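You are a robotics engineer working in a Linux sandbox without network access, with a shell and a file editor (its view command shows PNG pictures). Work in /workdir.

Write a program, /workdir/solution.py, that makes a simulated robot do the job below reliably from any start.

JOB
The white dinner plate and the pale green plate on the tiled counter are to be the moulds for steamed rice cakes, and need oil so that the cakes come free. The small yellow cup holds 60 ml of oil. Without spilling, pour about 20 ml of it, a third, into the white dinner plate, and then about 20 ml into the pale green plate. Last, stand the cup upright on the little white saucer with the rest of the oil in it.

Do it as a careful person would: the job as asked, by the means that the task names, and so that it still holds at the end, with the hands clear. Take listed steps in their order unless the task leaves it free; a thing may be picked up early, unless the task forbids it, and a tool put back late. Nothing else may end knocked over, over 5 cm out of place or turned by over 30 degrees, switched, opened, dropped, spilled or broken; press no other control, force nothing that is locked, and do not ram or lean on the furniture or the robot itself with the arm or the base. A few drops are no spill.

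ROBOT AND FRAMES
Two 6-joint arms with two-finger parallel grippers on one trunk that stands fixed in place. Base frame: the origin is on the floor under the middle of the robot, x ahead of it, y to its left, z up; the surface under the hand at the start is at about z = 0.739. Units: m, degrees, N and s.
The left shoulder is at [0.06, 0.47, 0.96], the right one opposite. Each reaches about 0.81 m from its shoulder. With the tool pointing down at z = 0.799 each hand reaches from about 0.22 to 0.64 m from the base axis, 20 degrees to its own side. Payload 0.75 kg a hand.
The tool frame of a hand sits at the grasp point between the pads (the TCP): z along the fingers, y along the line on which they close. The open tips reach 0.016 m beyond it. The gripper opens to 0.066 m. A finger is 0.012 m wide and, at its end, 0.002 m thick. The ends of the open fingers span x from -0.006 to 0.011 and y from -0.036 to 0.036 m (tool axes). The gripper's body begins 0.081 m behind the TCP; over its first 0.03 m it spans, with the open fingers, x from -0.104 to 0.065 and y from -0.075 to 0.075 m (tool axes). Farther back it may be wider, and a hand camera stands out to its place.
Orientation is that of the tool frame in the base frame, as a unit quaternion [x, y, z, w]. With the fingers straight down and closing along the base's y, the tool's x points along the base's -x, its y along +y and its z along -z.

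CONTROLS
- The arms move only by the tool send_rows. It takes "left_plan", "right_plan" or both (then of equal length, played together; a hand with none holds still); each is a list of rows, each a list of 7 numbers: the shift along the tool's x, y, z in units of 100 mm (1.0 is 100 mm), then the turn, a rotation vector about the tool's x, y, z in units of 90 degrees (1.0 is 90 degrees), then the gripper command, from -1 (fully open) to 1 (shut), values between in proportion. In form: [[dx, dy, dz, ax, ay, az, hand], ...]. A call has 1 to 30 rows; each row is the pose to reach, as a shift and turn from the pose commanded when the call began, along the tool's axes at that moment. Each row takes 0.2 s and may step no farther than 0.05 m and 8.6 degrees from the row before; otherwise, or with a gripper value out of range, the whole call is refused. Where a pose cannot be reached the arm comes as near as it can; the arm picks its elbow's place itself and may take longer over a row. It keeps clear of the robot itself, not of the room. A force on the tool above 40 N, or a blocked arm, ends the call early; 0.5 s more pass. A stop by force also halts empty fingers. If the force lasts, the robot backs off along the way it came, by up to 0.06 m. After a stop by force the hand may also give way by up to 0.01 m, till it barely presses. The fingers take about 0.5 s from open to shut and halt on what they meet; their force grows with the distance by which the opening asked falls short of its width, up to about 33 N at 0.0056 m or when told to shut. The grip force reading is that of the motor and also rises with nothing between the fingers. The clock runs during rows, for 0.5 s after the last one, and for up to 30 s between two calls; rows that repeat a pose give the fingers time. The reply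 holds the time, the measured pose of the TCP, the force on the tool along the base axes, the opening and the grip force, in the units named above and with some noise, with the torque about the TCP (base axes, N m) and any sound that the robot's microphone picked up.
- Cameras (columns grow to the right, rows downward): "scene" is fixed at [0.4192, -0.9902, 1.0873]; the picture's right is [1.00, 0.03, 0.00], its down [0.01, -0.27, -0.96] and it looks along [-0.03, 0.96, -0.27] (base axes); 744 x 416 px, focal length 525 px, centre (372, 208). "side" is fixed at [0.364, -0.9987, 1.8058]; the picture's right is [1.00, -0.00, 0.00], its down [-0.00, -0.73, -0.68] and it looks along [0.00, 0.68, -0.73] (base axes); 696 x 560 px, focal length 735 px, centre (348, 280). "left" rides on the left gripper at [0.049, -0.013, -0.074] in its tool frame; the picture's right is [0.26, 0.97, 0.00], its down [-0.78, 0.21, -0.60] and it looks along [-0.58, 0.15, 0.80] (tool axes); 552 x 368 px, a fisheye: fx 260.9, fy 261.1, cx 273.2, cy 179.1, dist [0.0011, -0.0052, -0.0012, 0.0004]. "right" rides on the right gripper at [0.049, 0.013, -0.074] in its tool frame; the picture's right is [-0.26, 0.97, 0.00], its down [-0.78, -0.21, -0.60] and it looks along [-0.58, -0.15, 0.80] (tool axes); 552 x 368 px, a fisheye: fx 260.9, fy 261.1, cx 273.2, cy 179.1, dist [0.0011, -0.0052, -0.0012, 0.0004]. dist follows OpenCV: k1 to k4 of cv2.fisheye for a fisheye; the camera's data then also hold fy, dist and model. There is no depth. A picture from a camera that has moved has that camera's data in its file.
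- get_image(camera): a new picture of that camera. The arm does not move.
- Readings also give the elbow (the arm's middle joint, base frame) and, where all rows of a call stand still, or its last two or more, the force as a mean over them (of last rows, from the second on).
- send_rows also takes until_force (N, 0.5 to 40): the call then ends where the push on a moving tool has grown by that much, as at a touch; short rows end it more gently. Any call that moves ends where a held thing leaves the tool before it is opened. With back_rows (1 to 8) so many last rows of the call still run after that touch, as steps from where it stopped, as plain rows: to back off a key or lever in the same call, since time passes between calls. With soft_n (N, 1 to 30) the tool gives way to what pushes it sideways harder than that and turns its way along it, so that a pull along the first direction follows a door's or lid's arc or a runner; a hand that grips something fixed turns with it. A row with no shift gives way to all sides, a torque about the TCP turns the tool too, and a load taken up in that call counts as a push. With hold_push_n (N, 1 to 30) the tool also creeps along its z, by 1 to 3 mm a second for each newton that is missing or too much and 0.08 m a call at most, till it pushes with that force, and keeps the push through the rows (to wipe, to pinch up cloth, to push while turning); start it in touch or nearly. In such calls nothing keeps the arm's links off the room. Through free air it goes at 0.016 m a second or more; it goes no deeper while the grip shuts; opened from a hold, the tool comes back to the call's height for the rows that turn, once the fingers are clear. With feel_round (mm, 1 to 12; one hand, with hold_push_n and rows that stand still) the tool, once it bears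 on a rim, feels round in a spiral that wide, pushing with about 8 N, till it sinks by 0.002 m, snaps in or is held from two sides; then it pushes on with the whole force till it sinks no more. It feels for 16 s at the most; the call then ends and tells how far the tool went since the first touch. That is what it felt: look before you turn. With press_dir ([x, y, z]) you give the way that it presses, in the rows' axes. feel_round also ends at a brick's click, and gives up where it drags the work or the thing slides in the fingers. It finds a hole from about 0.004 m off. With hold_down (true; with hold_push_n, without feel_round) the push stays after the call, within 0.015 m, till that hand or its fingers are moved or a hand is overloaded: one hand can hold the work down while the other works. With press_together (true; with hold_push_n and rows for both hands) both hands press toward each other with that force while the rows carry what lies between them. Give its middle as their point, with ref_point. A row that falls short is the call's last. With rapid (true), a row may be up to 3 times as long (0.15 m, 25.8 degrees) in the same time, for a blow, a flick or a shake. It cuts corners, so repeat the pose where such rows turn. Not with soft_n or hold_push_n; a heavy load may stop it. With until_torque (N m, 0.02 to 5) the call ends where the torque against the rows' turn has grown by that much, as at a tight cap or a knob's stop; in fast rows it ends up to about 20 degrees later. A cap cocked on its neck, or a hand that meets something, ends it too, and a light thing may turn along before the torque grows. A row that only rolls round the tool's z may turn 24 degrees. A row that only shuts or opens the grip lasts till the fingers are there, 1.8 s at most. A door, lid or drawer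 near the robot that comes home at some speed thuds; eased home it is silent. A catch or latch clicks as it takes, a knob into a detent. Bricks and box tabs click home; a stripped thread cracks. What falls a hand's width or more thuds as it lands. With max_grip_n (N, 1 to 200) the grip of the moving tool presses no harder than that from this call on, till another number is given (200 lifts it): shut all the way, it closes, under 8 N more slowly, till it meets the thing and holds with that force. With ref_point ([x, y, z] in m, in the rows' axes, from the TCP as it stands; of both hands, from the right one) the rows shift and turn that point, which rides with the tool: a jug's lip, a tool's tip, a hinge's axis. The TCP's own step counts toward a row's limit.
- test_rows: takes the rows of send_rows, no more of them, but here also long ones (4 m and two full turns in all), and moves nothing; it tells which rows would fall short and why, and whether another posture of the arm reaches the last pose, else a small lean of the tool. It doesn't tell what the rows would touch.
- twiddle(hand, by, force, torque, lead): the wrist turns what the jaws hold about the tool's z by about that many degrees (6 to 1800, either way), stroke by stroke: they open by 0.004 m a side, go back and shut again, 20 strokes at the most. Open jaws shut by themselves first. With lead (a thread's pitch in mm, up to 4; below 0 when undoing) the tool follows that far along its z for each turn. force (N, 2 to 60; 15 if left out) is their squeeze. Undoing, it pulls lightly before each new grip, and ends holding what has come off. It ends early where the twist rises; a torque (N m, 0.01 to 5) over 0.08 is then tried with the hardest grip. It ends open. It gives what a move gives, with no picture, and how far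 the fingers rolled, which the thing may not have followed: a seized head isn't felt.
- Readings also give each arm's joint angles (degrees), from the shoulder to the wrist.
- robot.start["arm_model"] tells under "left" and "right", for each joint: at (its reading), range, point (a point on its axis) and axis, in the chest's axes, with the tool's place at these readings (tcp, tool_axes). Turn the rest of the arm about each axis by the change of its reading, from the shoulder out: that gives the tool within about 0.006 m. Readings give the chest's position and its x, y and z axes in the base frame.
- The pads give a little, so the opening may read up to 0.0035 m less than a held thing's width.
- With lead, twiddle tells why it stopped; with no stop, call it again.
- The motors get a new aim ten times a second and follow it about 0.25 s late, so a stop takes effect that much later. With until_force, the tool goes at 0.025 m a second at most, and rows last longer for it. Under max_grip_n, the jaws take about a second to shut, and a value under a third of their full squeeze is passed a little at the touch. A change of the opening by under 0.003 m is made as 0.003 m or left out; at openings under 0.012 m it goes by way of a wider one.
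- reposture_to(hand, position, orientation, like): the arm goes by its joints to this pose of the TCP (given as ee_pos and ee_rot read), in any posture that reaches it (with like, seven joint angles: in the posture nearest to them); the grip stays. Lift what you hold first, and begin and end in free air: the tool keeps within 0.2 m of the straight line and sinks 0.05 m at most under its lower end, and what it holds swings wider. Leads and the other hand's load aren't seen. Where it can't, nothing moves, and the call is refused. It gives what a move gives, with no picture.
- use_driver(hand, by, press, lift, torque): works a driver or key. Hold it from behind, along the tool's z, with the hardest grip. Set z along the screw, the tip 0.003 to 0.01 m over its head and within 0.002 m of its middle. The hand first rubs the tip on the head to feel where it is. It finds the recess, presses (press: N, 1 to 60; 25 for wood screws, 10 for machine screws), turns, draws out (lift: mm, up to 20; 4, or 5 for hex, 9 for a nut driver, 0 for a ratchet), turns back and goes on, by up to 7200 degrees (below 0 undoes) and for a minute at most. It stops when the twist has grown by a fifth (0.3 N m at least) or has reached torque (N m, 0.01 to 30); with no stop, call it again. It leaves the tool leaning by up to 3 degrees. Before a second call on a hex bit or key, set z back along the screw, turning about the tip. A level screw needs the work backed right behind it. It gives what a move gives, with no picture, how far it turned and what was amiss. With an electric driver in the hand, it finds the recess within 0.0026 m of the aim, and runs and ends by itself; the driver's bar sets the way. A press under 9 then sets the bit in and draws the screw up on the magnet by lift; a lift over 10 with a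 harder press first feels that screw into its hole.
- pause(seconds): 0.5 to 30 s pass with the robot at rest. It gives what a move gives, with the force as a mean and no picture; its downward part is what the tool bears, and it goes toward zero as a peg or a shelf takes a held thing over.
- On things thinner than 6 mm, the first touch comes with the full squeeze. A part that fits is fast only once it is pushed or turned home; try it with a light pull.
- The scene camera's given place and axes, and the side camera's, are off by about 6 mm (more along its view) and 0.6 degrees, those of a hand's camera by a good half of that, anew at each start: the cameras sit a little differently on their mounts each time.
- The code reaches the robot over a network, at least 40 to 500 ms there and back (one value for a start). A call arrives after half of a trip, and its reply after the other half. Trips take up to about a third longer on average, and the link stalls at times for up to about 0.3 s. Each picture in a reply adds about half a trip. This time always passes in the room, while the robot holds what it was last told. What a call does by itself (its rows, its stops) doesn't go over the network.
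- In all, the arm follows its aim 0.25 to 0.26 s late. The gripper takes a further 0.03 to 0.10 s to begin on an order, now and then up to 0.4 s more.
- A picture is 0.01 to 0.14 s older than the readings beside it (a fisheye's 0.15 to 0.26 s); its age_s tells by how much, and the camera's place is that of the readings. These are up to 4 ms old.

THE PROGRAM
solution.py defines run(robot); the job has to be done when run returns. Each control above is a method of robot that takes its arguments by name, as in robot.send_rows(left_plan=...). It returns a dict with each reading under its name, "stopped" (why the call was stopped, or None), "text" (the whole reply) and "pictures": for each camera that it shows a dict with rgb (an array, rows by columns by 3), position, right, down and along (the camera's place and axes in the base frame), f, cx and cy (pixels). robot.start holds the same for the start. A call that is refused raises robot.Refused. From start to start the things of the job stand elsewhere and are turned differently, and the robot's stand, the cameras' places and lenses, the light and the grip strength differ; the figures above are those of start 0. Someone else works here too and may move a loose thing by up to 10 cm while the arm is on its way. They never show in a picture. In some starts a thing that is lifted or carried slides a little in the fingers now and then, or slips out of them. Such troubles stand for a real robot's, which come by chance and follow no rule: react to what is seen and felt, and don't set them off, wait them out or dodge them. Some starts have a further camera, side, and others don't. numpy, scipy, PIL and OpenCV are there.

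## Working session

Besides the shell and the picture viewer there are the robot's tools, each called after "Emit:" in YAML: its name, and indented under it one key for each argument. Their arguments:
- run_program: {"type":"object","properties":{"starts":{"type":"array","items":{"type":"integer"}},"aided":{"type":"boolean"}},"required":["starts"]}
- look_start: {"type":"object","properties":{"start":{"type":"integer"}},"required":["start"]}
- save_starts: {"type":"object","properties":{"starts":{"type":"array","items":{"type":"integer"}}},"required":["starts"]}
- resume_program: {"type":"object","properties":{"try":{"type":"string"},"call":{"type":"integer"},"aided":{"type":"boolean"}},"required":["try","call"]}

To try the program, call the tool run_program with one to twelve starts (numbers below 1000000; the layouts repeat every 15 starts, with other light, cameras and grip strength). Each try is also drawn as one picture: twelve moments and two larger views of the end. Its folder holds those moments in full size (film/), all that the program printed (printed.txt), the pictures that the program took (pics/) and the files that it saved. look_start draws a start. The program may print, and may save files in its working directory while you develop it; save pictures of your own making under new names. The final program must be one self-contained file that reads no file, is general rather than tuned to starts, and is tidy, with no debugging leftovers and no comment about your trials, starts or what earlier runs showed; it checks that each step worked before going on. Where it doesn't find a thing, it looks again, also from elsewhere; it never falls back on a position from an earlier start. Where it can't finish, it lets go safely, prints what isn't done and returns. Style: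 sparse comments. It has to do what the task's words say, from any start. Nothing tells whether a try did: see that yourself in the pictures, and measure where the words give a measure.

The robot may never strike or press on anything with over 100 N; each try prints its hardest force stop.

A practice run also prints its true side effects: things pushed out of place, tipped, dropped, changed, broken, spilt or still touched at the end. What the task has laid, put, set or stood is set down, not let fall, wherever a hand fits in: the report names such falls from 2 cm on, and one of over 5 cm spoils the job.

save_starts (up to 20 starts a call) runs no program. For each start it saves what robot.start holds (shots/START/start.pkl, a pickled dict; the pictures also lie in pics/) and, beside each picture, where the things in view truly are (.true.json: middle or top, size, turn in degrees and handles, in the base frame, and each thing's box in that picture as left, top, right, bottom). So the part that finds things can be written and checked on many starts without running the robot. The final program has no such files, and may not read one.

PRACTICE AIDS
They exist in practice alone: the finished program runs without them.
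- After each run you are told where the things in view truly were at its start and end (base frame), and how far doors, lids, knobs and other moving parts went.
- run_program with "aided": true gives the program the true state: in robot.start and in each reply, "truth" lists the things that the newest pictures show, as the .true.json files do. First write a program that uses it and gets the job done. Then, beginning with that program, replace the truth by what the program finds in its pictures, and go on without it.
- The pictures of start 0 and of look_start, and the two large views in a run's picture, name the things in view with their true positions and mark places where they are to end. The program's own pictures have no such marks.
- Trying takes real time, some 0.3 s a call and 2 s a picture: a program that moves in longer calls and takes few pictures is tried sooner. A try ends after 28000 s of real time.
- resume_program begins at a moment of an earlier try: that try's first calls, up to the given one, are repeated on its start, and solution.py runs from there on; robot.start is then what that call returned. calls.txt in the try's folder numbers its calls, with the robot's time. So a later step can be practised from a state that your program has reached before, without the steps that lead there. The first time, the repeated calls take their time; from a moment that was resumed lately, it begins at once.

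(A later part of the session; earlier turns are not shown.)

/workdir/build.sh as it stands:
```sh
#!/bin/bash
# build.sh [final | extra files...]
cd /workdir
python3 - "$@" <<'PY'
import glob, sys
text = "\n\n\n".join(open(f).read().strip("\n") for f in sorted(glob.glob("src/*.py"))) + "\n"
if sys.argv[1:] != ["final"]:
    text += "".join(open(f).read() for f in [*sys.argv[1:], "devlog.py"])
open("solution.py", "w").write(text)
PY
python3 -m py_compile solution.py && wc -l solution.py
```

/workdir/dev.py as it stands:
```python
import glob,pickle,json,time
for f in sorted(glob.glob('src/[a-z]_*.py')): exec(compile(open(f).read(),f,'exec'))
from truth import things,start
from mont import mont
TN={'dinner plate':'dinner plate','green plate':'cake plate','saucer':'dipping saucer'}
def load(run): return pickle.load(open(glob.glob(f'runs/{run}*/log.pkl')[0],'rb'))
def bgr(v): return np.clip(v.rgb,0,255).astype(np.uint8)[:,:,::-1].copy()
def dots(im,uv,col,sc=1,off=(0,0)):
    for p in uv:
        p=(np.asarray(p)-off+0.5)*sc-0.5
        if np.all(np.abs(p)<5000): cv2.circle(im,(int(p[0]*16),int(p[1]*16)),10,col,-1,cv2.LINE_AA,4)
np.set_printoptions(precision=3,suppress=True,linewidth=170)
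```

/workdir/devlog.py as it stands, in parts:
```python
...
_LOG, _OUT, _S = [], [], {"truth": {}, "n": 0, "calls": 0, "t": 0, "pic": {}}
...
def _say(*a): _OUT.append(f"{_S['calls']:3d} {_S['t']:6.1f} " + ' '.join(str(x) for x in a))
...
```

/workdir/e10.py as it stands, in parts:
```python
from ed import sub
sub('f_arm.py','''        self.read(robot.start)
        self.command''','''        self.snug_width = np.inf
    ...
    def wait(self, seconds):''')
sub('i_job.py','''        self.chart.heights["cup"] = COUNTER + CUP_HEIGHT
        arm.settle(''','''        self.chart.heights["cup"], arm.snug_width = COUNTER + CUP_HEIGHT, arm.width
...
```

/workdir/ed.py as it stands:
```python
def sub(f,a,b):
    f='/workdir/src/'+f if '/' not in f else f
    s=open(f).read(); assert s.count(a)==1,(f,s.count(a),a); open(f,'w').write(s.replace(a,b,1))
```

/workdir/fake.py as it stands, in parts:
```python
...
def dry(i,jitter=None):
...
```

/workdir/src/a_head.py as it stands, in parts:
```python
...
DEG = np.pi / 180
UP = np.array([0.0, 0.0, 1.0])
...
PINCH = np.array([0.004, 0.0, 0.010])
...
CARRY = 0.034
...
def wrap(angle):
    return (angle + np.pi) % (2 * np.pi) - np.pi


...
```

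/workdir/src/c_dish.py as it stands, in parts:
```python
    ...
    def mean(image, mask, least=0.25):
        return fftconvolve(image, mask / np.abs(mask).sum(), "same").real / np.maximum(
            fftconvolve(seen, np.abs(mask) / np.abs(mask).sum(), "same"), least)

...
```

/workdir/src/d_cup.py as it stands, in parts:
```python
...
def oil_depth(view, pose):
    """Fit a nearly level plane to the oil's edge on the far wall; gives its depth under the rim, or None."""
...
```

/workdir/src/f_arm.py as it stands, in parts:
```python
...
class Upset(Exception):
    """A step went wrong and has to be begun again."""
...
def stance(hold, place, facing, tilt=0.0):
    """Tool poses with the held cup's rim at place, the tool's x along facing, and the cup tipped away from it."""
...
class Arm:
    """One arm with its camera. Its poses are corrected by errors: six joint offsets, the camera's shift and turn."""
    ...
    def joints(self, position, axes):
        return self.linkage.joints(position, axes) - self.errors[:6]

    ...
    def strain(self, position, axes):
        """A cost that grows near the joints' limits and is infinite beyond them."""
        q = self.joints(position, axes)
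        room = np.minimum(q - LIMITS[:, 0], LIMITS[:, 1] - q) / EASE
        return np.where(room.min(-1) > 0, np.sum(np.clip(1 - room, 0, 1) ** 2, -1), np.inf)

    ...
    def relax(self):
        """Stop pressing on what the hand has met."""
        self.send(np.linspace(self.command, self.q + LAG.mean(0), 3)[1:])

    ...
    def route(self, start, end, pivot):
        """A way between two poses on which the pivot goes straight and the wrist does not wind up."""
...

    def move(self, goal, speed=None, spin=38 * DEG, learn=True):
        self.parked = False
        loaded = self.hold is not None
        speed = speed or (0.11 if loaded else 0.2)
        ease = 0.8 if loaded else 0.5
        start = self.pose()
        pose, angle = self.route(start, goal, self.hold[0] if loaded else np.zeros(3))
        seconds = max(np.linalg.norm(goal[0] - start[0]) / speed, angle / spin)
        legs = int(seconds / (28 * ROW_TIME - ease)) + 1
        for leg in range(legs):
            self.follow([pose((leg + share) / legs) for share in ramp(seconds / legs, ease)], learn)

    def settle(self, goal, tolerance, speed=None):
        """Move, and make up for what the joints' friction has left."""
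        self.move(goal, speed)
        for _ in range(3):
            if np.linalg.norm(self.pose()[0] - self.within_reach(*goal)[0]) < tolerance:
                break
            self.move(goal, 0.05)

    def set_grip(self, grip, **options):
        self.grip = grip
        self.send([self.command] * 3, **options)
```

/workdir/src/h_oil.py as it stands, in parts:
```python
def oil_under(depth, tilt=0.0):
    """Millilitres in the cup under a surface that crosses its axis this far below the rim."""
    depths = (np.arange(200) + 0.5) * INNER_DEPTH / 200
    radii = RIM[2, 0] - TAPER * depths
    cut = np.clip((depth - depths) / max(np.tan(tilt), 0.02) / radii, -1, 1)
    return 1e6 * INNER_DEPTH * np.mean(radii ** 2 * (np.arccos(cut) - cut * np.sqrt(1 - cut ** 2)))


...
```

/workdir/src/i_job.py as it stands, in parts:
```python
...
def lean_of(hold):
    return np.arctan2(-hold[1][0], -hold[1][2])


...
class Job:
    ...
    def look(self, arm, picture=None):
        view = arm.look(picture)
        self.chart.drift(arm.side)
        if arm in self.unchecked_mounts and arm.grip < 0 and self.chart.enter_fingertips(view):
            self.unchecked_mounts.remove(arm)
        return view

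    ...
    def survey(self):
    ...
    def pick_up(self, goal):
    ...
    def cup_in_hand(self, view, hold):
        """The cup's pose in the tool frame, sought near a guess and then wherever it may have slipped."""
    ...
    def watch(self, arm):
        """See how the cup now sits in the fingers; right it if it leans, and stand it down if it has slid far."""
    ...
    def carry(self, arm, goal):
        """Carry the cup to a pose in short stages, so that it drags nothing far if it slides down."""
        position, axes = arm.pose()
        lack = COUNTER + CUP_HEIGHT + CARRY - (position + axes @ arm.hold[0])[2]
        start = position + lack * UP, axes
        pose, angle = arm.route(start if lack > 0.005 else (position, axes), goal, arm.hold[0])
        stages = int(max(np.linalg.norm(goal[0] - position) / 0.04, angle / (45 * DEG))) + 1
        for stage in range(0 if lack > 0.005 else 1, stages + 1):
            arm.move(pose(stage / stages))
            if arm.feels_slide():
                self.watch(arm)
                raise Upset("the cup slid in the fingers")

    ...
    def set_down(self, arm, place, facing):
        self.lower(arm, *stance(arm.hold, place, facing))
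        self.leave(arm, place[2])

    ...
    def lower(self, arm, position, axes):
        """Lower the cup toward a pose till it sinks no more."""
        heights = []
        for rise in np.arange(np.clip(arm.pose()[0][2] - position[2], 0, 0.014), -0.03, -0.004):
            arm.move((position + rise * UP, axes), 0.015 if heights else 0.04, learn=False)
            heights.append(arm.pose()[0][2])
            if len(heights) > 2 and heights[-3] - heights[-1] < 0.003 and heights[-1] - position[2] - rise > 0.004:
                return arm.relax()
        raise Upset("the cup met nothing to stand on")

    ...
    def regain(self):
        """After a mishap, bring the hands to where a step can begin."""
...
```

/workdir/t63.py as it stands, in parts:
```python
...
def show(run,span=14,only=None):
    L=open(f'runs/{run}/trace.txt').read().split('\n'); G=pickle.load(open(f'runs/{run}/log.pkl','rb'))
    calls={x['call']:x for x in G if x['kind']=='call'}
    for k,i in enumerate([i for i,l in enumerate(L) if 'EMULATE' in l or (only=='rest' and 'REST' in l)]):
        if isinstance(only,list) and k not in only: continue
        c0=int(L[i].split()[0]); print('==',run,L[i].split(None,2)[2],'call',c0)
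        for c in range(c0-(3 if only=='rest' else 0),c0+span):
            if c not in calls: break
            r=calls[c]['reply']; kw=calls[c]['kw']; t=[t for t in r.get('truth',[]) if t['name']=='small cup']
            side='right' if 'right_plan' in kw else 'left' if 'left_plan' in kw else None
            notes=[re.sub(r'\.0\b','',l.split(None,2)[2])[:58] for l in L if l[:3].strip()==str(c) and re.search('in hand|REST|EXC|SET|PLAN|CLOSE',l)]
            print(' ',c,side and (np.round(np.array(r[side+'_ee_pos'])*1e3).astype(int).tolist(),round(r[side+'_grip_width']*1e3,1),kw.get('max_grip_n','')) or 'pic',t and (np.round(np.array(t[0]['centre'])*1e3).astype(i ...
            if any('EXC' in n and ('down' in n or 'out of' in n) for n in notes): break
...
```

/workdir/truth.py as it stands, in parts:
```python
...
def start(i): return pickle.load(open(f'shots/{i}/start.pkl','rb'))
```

```bash
cd /workdir && for d in runs/015_*; do echo -n "$d: "; head -1 $d/printed.txt | cut -c1-200; done; grep -B12 -A6 "CYCLE.* b[0-9O]" runs/015_*/trace.txt | grep "in hand\|CYCLE.* b[0-9O]\|watch" | sed 's/runs.015_start//; s/trace.txt//' | cut -c1-150 | head -60
```

```text
runs/015_start15: . . . . . . . . . . . . . . c7 . . . . . . . . .
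runs/015_start17: . . . . . . . . . . . . . . . . . . . . . . . .
runs/015_start18: . . . . . cOUT . . . . b34 . aOUT . . a36 . . . b36 . . . b?
runs/015_start19: . . . . . . . . . aOUT . c27 . . . . . . . . . . . .
runs/015_start22: . . . . . . . . . . . . . . . . . . . . . . . .
runs/015_start23: . . . . . . . . . a4 b41 . . . . . . . . . . . b35 .
runs/015_start25: . . . a24 . . . . . . . . . . . . . . . . . . . c32
runs/015_start26: . . . . . . . b38 . . b37 . . . . aOUT . . . . . . . .
runs/015_start6: . . . . . . . . . . . c13 c?
18/-130  192.5     in hand ('[8.2 -0.4 -16.5]', '[7.2 -0.2]') guess [7.0 0.3 -18.5] [5.8 0.2]
18/-142  209.5     in hand ('[10.3 -2.3 -29.5]', '[7.5 -0.3]') guess [7.0 -0.5 -29.1] [6.2 -0.1]
18/:145  215.8 CYCLE 10 b34
18/-146  215.8 pic 24 right watch ([0.406, 0.021, 0.78], -15.0, 12)
18/-146  215.8     in hand ('[11.2 -1.0 0.5]', '[19.3 -7.6]') guess [9.6 -0.0 -27.1] [6.5 -0.1]
18/-242  357.1     in hand ('[6.4 1.1 -18.1]', '[7.2 -0.4]') guess [6.3 1.0 -18.1] [6.0 -0.1]
18/-252  371.5     in hand ('[11.0 -3.0 -30.2]', '[7.0 0.2]') guess [7.9 -0.7 -30.3] [5.8 0.5]
18/:255  377.3 CYCLE 19 b36
18/-256  377.3 pic 42 right watch ([0.396, 0.052, 0.774], -19.0, 23)
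18/-256  377.3     in hand ('[21.6 0.4 0.8]', '[27.1 0.3]') guess [11.8 -0.0 -31.9] [5.9 0.6]
23/-134  238.2     in hand ('[2.2 -0.3 -30.2]', '[-4.1 0.1]') guess [2.4 -0.3 -30.6] [-4.0 -0.2]
23/:137  245.0 CYCLE 10 b41
23/-138  245.0 pic 23 right watch ([0.428, -0.045, 0.772], 115.0, 43)
23/-138  245.0     in hand ('[18.0 0.9 3.1]', '[12.4 10.3]') guess [1.4 -0.0 -30.7] [-4.1 -0.0]
23/-250  449.3     in hand ('[4.4 4.2 -17.0]', '[-3.7 -0.4]') guess [2.3 0.3 -17.1] [-3.8 0.0]
23/-252  451.2     in hand ('[2.1 0.1 -21.0]', '[-4.0 -0.8]') guess [2.2 0.2 -20.7] [-4.2 -0.1]
23/-261  466.8     in hand ('[2.3 2.9 -32.6]', '[-3.9 -1.0]') guess [0.6 0.3 -32.7] [-4.2 -0.4]
23/:264  473.6 CYCLE 22 b35
23/-265  473.6 pic 39 right watch ([0.448, -0.021, 0.781], 114.0, 35)
23/-265  473.6     in hand ('[23.1 -1.4 -5.1]', '[24.4 -2.9]') guess [2.4 0.0 -32.8] [-4.1 -0.3]
26/- 89  133.5     in hand ('[-3.7 0.6 -17.2]', '[-11.7 0.2]') guess [-3.1 1.2 -18.0] [-12.0 -0.1]
26/- 98  147.2     in hand ('[-6.7 0.0 -27.5]', '[-11.7 0.2]') guess [-4.3 -0.3 -29.3] [-11.9 -0.0]
26/:101  154.0 CYCLE 7 b38
26/-102  154.0 pic 18 right watch ([0.453, -0.003, 0.774], -106.0, 15)
26/-102  154.0     in hand ('[2.9 0.1 -0.0]', '[3.0 0.5]') guess [-7.3 0.0 -30.0] [-11.8 -0.1]
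26/-124  198.4     in hand ('[-4.1 1.0 -17.0]', '[-11.7 0.3]') guess [-2.7 0.9 -18.0] [-11.8 0.1]
26/-133  212.1     in hand ('[-5.3 -4.0 -27.8]', '[-12.1 0.3]') guess [-4.2 -0.4 -27.6] [-12.1 0.3]
26/-135  213.4     in hand ('[-3.0 -1.8 -29.3]', '[-11.8 0.0]') guess [-3.0 -1.8 -29.2] [-11.8 -0.2]
26/:138  219.7 CYCLE 10 b37
26/-139  219.7 pic 24 right watch ([0.443, -0.024, 0.774], -106.0, 11)
26/-139  219.7     in hand ('[10.8 -0.1 1.5]', '[-1.1 -1.7]') guess [-1.5 0.0 -29.4] [-12.1 -0.4]
```

```bash
cd /workdir && grep -h "GRASP_DEPTH =\|^CARRY" src_old*/a_head.py; cat > sim2d.py <<'E'
import numpy as np
g=9.81
def sim(depth,e,H,mode,n=400,rho=0.003,k=0.021,zc=0.030,seed=0,tau=0.1,r=0.6):
    rng=np.random.default_rng(seed)
    d=depth+rng.normal(0,0.0015,n); Hh=H+rng.normal(0,0.003,n)
    # CoM position relative to pinch (x toward the handle, z up); th>0 tips the top toward +x
    x=np.full(n,e); z=d-zc; th=np.zeros(n); vx=np.zeros(n); vz=np.zeros(n); w=np.zeros(n)
    floor=d-0.055-Hh
    f0=1.6*r**rng.random(n); phase=np.zeros(n); dt=1e-4
    peak=np.zeros(n); land=np.full(n,np.nan); slosh=np.zeros(n); sv=np.zeros(n); speak=np.zeros(n); out=np.zeros(n,bool); frozen=np.zeros(n,bool)
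    z0=z.copy(); const=rng.random(n)*1.05
    for i in range(9000):
        t=i*dt
        f=f0*r**int(t/tau) if mode=='steps' else (1.6*np.exp(-t/(tau/-np.log(r))) if mode=='fade' else const)
        c,s=np.cos(th),np.sin(th)
        ax,az=x-e*c, z+e*s            # axis point at CoM depth
        along=-az/c                   # from there up the axis to the pad's height
        along=np.minimum(along,zc); px,pz=ax+along*s,az+along*c
        out|=(az+zc*c<-0.006)|(np.abs(px)>0.009)
        rx,rz=px-x,pz-z
        ux,uz=vx+w*rz, vz-w*rx
        sp=np.sqrt(ux**2+uz**2+(rho*w)**2+0.002**2); F=np.where(out,0,f*g)/sp
        Fx,Fz=-F*ux,-F*uz; T=-F*rho**2*w+Fx*rz-Fz*rx
        for sx in (-0.0205,0.0205):
            bx,bz=sx-e,zc-0.055
            rx,rz=bx*c+bz*s,-bx*s+bz*c
            pen=floor-(z+rz); ux,uz=vx+w*rz,vz-w*rx
            N=np.where(pen>0,np.maximum(1e5*pen-500*uz,0),0); Ft=-0.6*N*ux/np.sqrt(ux**2+0.02**2)
            land=np.where((pen>0)&np.isnan(land),th,land)
            Fx=Fx+Ft; Fz=Fz+N; T=T+Ft*rz-N*rx
        vx+=Fx*dt; vz+=(Fz-g)*dt; w+=T/k**2*dt; x+=vx*dt; z+=vz*dt; th+=w*dt
        peak=np.maximum(peak,np.abs(th))
    return np.degrees(land),np.degrees(peak),out
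if __name__=='__main__':
    for mode in ('steps','fade','const'):
        print(mode)
        for name,depth,e in (('b',.040,.0026),('B',.033,.0026),('old',.023,.0026),('E',.033,.0015),('28',.028,.0015),('24',.024,.0015),('20',.020,.0015),('16',.016,.0015),('12',.012,.0015)):
            l,p,o=sim(depth,e,0.034,mode)
            print(f' {name:4s} land',np.nanpercentile(np.abs(l),[10,50,90]).round(0),'peak',np.percentile(p,[10,50,90,98]).round(0),'out',o.mean().round(2),'tipped',(p>45).mean().round(2))
E
python3 sim2d.py
```

```text
GRASP_DEPTH = 0.018
CARRY = 0.042
GRASP_DEPTH = 0.018
CARRY = 0.042
GRASP_DEPTH = 0.028
CARRY = 0.042
GRASP_DEPTH = 0.032
CARRY = 0.034
steps
 b    land [42. 47. 58.] peak [181. 181. 181. 181.] out 1.0 tipped 1.0
 B    land [29. 33. 39.] peak [ 29.  34. 181. 181.] out 1.0 tipped 0.36
 old  land [14. 17. 19.] peak [15. 17. 20. 21.] out 0.99 tipped 0.0
 E    land [15. 18. 21.] peak [15. 18. 21. 24.] out 0.27 tipped 0.0
 28   land [11. 13. 15.] peak [11. 13. 16. 17.] out 0.5 tipped 0.0
 24   land [ 8. 10. 12.] peak [ 8. 10. 12. 13.] out 0.91 tipped 0.0
 20   land [7. 8. 9.] peak [ 7.  8.  9. 10.] out 0.99 tipped 0.0
 16   land [6. 6. 7.] peak [6. 6. 8. 8.] out 1.0 tipped 0.0
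 12   land [5. 6. 6.] peak [5. 6. 6. 7.] out 1.0 tipped 0.0
fade
 b    land [46. 50. 56.] peak [181. 181. 181. 181.] out 1.0 tipped 1.0
 B    land [31. 36. 40.] peak [ 31. 181. 181. 181.] out 1.0 tipped 0.54
 old  land [16. 18. 20.] peak [16. 18. 21. 22.] out 1.0 tipped 0.0
 E    land [17. 19. 22.] peak [17. 19. 22. 23.] out 0.36 tipped 0.0
 28   land [12. 14. 16.] peak [12. 14. 16. 17.] out 0.5 tipped 0.0
 24   land [ 9. 11. 12.] peak [10. 11. 12. 13.] out 0.91 tipped 0.0
 20   land [8. 8. 9.] peak [ 8.  9. 10. 10.] out 0.99 tipped 0.0
 16   land [6. 7. 8.] peak [6. 7. 8. 8.] out 1.0 tipped 0.0
 12   land [6. 6. 6.] peak [6. 6. 6. 7.] out 1.0 tipped 0.0
const
 b    land [ 1. 10. 92.] peak [  1.  10. 182. 185.] out 0.27 tipped 0.22
 B    land [ 1.  9. 33.] peak [  1.   9.  44. 181.] out 0.24 tipped 0.1
 old  land [ 1.  6. 13.] peak [ 1.  7. 19. 23.] out 0.88 tipped 0.0
 E    land [ 1.  5. 13.] peak [ 1.  5. 27. 41.] out 0.08 tipped 0.01
 28   land [0. 4. 9.] peak [ 1.  5. 17. 22.] out 0.48 tipped 0.0
 24   land [0. 3. 7.] peak [ 1.  5. 12. 14.] out 0.86 tipped 0.0
 20   land [0. 3. 6.] peak [ 1.  4.  9. 11.] out 0.92 tipped 0.0
 16   land [0. 3. 6.] peak [0. 4. 7. 8.] out 0.93 tipped 0.0
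 12   land [0. 2. 6.] peak [0. 4. 6. 7.] out 0.94 tipped 0.0
```

```bash
cd /workdir && cp -r src src_old5 && python3 - <<'E'
from ed import sub
sub('a_head.py', "GRASP_DEPTH = 0.032\n", "# Pinched well above its centre of mass, the cup hangs upright even while it slides.\nGRASP_DEPTH = 0.020\n")
sub('i_job.py', """        heights = []
        for rise in np.arange(np.clip(arm.pose()[0][2] - position[2], 0, 0.014), -0.03, -0.004):
            arm.move((position + rise * UP, axes), 0.015 if heights else 0.04, learn=False)
            heights.append(arm.pose()[0][2])
            if len(heights) > 2 and heights[-3] - heights[-1] < 0.003 and heights[-1] - position[2] - rise > 0.004:
                return arm.relax()
""", """        heights = [arm.pose()[0][2] - position[2]]
        for rise in np.arange(np.clip(heights[0], 0, 0.014), -0.03, -0.004):
            arm.move((position + rise * UP, axes), 0.015 if heights[1:] else 0.04, learn=False)
            heights.append(arm.pose()[0][2] - position[2])
            # An arm that has not begun to sink may only be held by its own friction.
            pressed = heights[-1] - rise > (0.004 if heights[0] - heights[-1] > 0.004 else 0.016)
            if len(heights) > 3 and heights[-3] - heights[-1] < 0.003 and pressed and rise < 0:
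                return arm.relax()
""")
sub('i_job.py', """        start = position + lack * UP, axes
        pose, angle = arm.route(start if lack > 0.005 else (position, axes), goal, arm.hold[0])
        stages = int(max(np.linalg.norm(goal[0] - position) / 0.04, angle / (45 * DEG))) + 1
        for stage in range(0 if lack > 0.005 else 1, stages + 1):
            arm.move(pose(stage / stages))
""", """        start = position + lack * (lack > 0.005) * UP, axes
        # The hand turns on the way, before it or after it, whichever suits the joints.
        corners = [(at[0] + (at[1] - like[1]) @ arm.hold[0], like[1]) for at, like in ((start, goal), (goal, start))]
        ways = [arm.stages(start, goal)] + [arm.stages(start, via) + arm.stages(via, goal) for via in corners]
        way = min(ways, key=lambda way: min(max(arm.strain(*pose) for pose in way), 10) + 0.1 * len(way))
        for pose in [start] * int(lack > 0.005) + way:
            arm.move(pose)
""")
sub('f_arm.py', """    def move(self, goal, speed=None""", """    def stages(self, start, end):
        pose, angle = self.route(start, end, self.hold[0])
        count = int(max(np.linalg.norm(end[0] - start[0]) / 0.04, angle / (45 * DEG))) + 1
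        return [pose((stage + 1) / count) for stage in range(count)]

    def move(self, goal, speed=None""")
E
./build.sh; cat fake.py
```

```text
1500 solution.py
"""Kinematic dry run of the planner: perception replaced by the truth."""
import sys,io,contextlib,os
from dev import *
import dev
G=vars(dev)
class Fake:
    class Refused(Exception): pass
    def __init__(s,i,jitter=None):
        s.start=start(i); th=things(i); s.t=0; s.rows=0; s.calls=0
        s.pos={n:np.array([*th[m]['centre'][:2],0.]) for n,m in {**TN,'cup':'small cup'}.items()}
        s.handle=th['small cup']['yaw']*DEG; s.front=0.35 if i==6 else 0.30
        s.pos['cup']-=.019*heading(s.handle)
        if jitter is not None: jitter(s)
        s.K={h:Linkage(s.start['arm_model'][h],np.array([0,0,.96])) for h in('left','right')}
        s.P={h:(np.array(s.start[h+'_ee_pos']),Rotation.from_quat(s.start[h+'_ee_rot']).as_matrix()) for h in s.K}
        s.w={h:.066 for h in s.K}; s.minbend=99; s.maxjump=0; s.viol=[]
    def reply(s):
        r={'stopped':None}
        for h,(p,R) in s.P.items():
            p=p.copy(); arm=[a for a in s.job.arms if a.side==h][0]
            if arm.hold is not None: p[2]+=max(0.794-(p+R@arm.hold[0])[2],0)
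            r.update({h+'_ee_pos':p,h+'_ee_rot':Rotation.from_matrix(R).as_quat(),h+'_grip_width':s.w[h]})
        return r
    def pause(s,seconds): s.t+=seconds; return s.reply()
    def send_rows(s,**kw):
        s.calls+=1
        for h in s.K:
            rows=kw.get(h+'_plan')
            if not rows: continue
            assert len(rows)<=30
            p0,R0=s.P[h]
            for r in rows:
                p,R=p0+R0@np.array(r[:3])/10,R0@turn(np.array(r[3:6])*np.pi/2)
                assert np.linalg.norm(p-s.P[h][0])<=.05 and np.linalg.norm(rotvec_of(R.T@s.P[h][1]))<=8.6*DEG
                q=s.K[h].joints(p,R)/DEG; s.minbend=min(s.minbend,q[4]); s.maxjump=max(s.maxjump,np.abs(q-s.K[h].joints(*s.P[h])/DEG).max())
                if q[1]<9 or q[2]<3 or q[2]>166 or abs(q[3])>174 or abs(q[5])>174 or q[4]>126: s.viol.append(np.round(q))
                s.P[h]=p,R; s.w[h]=.066 if r[6]<0 else .049
            s.t+=.5+.2*len(rows); s.rows+=len(rows)
        return s.reply()
def dry(i,jitter=None):
    R=Fake(i,jitter); out=[]
    class J(Job):
        def __init__(s,robot):
            super().__init__(robot); R.job=s; s.true_oil=60.
            G['LAG']*=0; Arm.lag=lambda s,q:np.zeros((2,6))
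        def look(s,arm,picture=None):
            class V: pass
            v=V(); v.arm=arm; v.q=arm.q; arm.aim(v); return v
        def sight_dish(s,view,name): s.chart.put(name,R.pos[name]); return s.chart.place(name)
        def sight_cup(s,view):
            if 'cup' not in s.chart.known: s.chart.put('cup',R.pos['cup']); s.handle=R.handle
            return s.chart.place('cup')
        def cup_in_hand(s,view,hold): return hold
        def gauge(s,arm): return s.true_oil
        def tip(s,arm,plate,facing,tilt):
            super().tip(arm,plate,facing,tilt); s.true_oil-=20; out.append(f'pour({arm.side[0]} f{facing/DEG:.0f} c{s.goal_costs(arm,arm.hold,PLATES[int(s.true_oil<30)]).min():.1f})')
        def close_on(s,arm,hold,place,facing):
            out.append(f'grasp({arm.side[0]} l{lean_of(hold)/DEG:.0f} o{wrap(s.handle-facing)/DEG:.0f} c{arm.effort(hold,place,facing):.1f})'); super().close_on(arm,hold,place,facing)
        def set_down(s,arm,place,facing):
            out.append(f'set({place[0]:.3f},{place[1]:.3f} c{arm.effort(arm.hold,place,facing):.1f})'); super().set_down(arm,place,facing)
    G['counter_front']=lambda v:R.front
    old=G['Job']; G['Job']=J; f=io.StringIO(); t=time.time()
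    try:
        with contextlib.redirect_stdout(f): run(R)
    finally: G['Job']=old
    return R,f"{' '.join(out)} | rows {R.rows} calls {R.calls} bend {R.minbend:.0f} jump {R.maxjump:.0f} cpu {time.time()-t:.1f} {R.viol[:1] or ''} {f.getvalue().strip()}"
if __name__=='__main__':
    for i in range(15): print(i,dry(i)[1])
```

```bash
cd /workdir && cat > t70.py <<'E'
import sys
from fake import *
from multiprocessing import Pool
old=Arm.move
def move(s,goal,*a,**k):
    old(s,goal,*a,**k)
    if s.hold is not None: s.robot.low.append((s.q[1]/DEG,s.q[2]/DEG,s.q[4]/DEG))
Arm.move=move
def one(a):
    i,seed=a; rng=np.random.default_rng(seed*100+i)
    def jit(s):
        s.low=[]
        if seed: s.handle=rng.uniform(-np.pi,np.pi)
    R,text=dry(i,jit); low=np.array(R.low)
    return i,seed,low.min(0).round(),text.count('grasp('),R.calls,text.split('cpu')[1][5:]
if __name__=='__main__':
    with Pool(6) as p: out=p.map(one,[(i,s) for s in range(4) for i in range(15)])
    print('lifts',np.mean([o[3] for o in out]),'calls',np.mean([o[4] for o in out]))
    for o in out:
        if o[2][0]<13 or o[2][1]<22 or o[2][2]<14 or o[5].strip(): print(o)
E
nproc; timeout 560 python3 t70.py
```

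```text
2
lifts 3.216666666666667 calls 96.95
```

```bash
cd /workdir && cat > exp_harm2.py <<'E'

# ---- experiment: how much oil does a slip cost ----
def run(robot):
    tally, S = [], dict(n=0, oil=None)
    def true(): t = _S['truth']['small cup']; return t['centre'][2], t.get('tilt'), t['yaw']
    class Done(Exception): pass
    class T(Job):
        def level(job, arm, place):
            out = []
            for _ in range(2):
                view = job.look(arm); position, axes = view.tool
                seen = job.cup_in_hand(view, ((place - position) @ axes, UP @ axes))
                d = seen and oil_depth(view, (position + axes @ seen[0], axes @ seen[1]))
                if d: out.append(oil_under(d))
            return np.mean(out) if out else np.nan
        def close_on(job, arm, hold, place, facing):
            fresh = True
            while True:
                for tolerance in (0.003, 0.004, 0.006):
                    arm.settle(stance(hold, place, facing), 0.0025, 0.06)
                    if not fresh and S['n'] % 4: break
                    position, axes = arm.pose()
                    seen = job.cup_in_hand(job.look(arm), ((place - position) @ axes, UP @ axes))
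                    if seen is None: raise Upset('unseen')
                    place = position + axes @ seen[0]
                    if np.abs(seen[0] - hold[0]).max() < tolerance: break
                if fresh:
                    new = job.level(arm, place)
                    if S['oil'] is not None: tally[-1] += f" lost {S['oil'] - new:.1f}"
                    else: tally.append(f'oil {new:.1f}')
                    S['oil'] = new
                    if new < 56: raise Done
                if S['n'] >= 36: raise Done
                fresh = False; S['n'] += 1
                arm.set_grip(1, max_grip_n=3)
                arm.set_grip(1, max_grip_n=30)
                position, axes = arm.pose()
                arm.hold, arm.offset = ((place - position) @ axes * (1, 0, 1), UP @ axes), wrap(job.handle - facing)
                arm.snug_width = arm.width
                z0, c0, w0 = position[2], true()[0], arm.width
                tag = f"{S['n']} l{lean_of(hold) / DEG:.0f} o{arm.offset / DEG:.0f} d{(arm.hold[0] - PINCH) @ arm.hold[1] * 1e3:.0f}"
                try:
                    arm.settle(stance(arm.hold, place + CARRY * UP, facing), 0.007, 0.07)
                    slid = arm.pose()[0][2] - z0 - true()[0] + c0
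                    _say('CYCLE', tag, f'slid {slid * 1e3:.0f} w {w0} {arm.width}', true())
                    if slid < 0.005:
                        arm.move(stance(arm.hold, place + 0.005 * UP, facing), 0.05, learn=False)
                        arm.move(stance(arm.hold, place - 0.004 * UP, facing), 0.02, learn=False)
                except Upset as e:
                    tally.append(f'{tag} ' + ('OUT' if 'slipped' in str(e) else str(e)) + f' tilt {true()[1]}')
                    raise
                if slid >= 0.005:
                    tally.append(f'{tag} slid {slid * 1e3:.0f} tilt {true()[1]} dw {(arm.width - w0) * 1e3:.1f}')
                    job.watch(arm); job.set_down(arm, place, facing)
                    raise Upset('slid')
                arm.relax()
                arm.hold = None
                arm.set_grip(-1, max_grip_n=2)
    job = T(robot)
    job.survey()
    try:
        for attempt in range(14):
            try:
                if attempt: job.regain()
                job.pick_up("dinner plate")
            except Upset: pass
    except Done: pass
    except Unfinished as e: tally.append(str(e))
    print(S['n'], tally)
E
./build.sh exp_harm2.py
```

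```text
1569 solution.py
```

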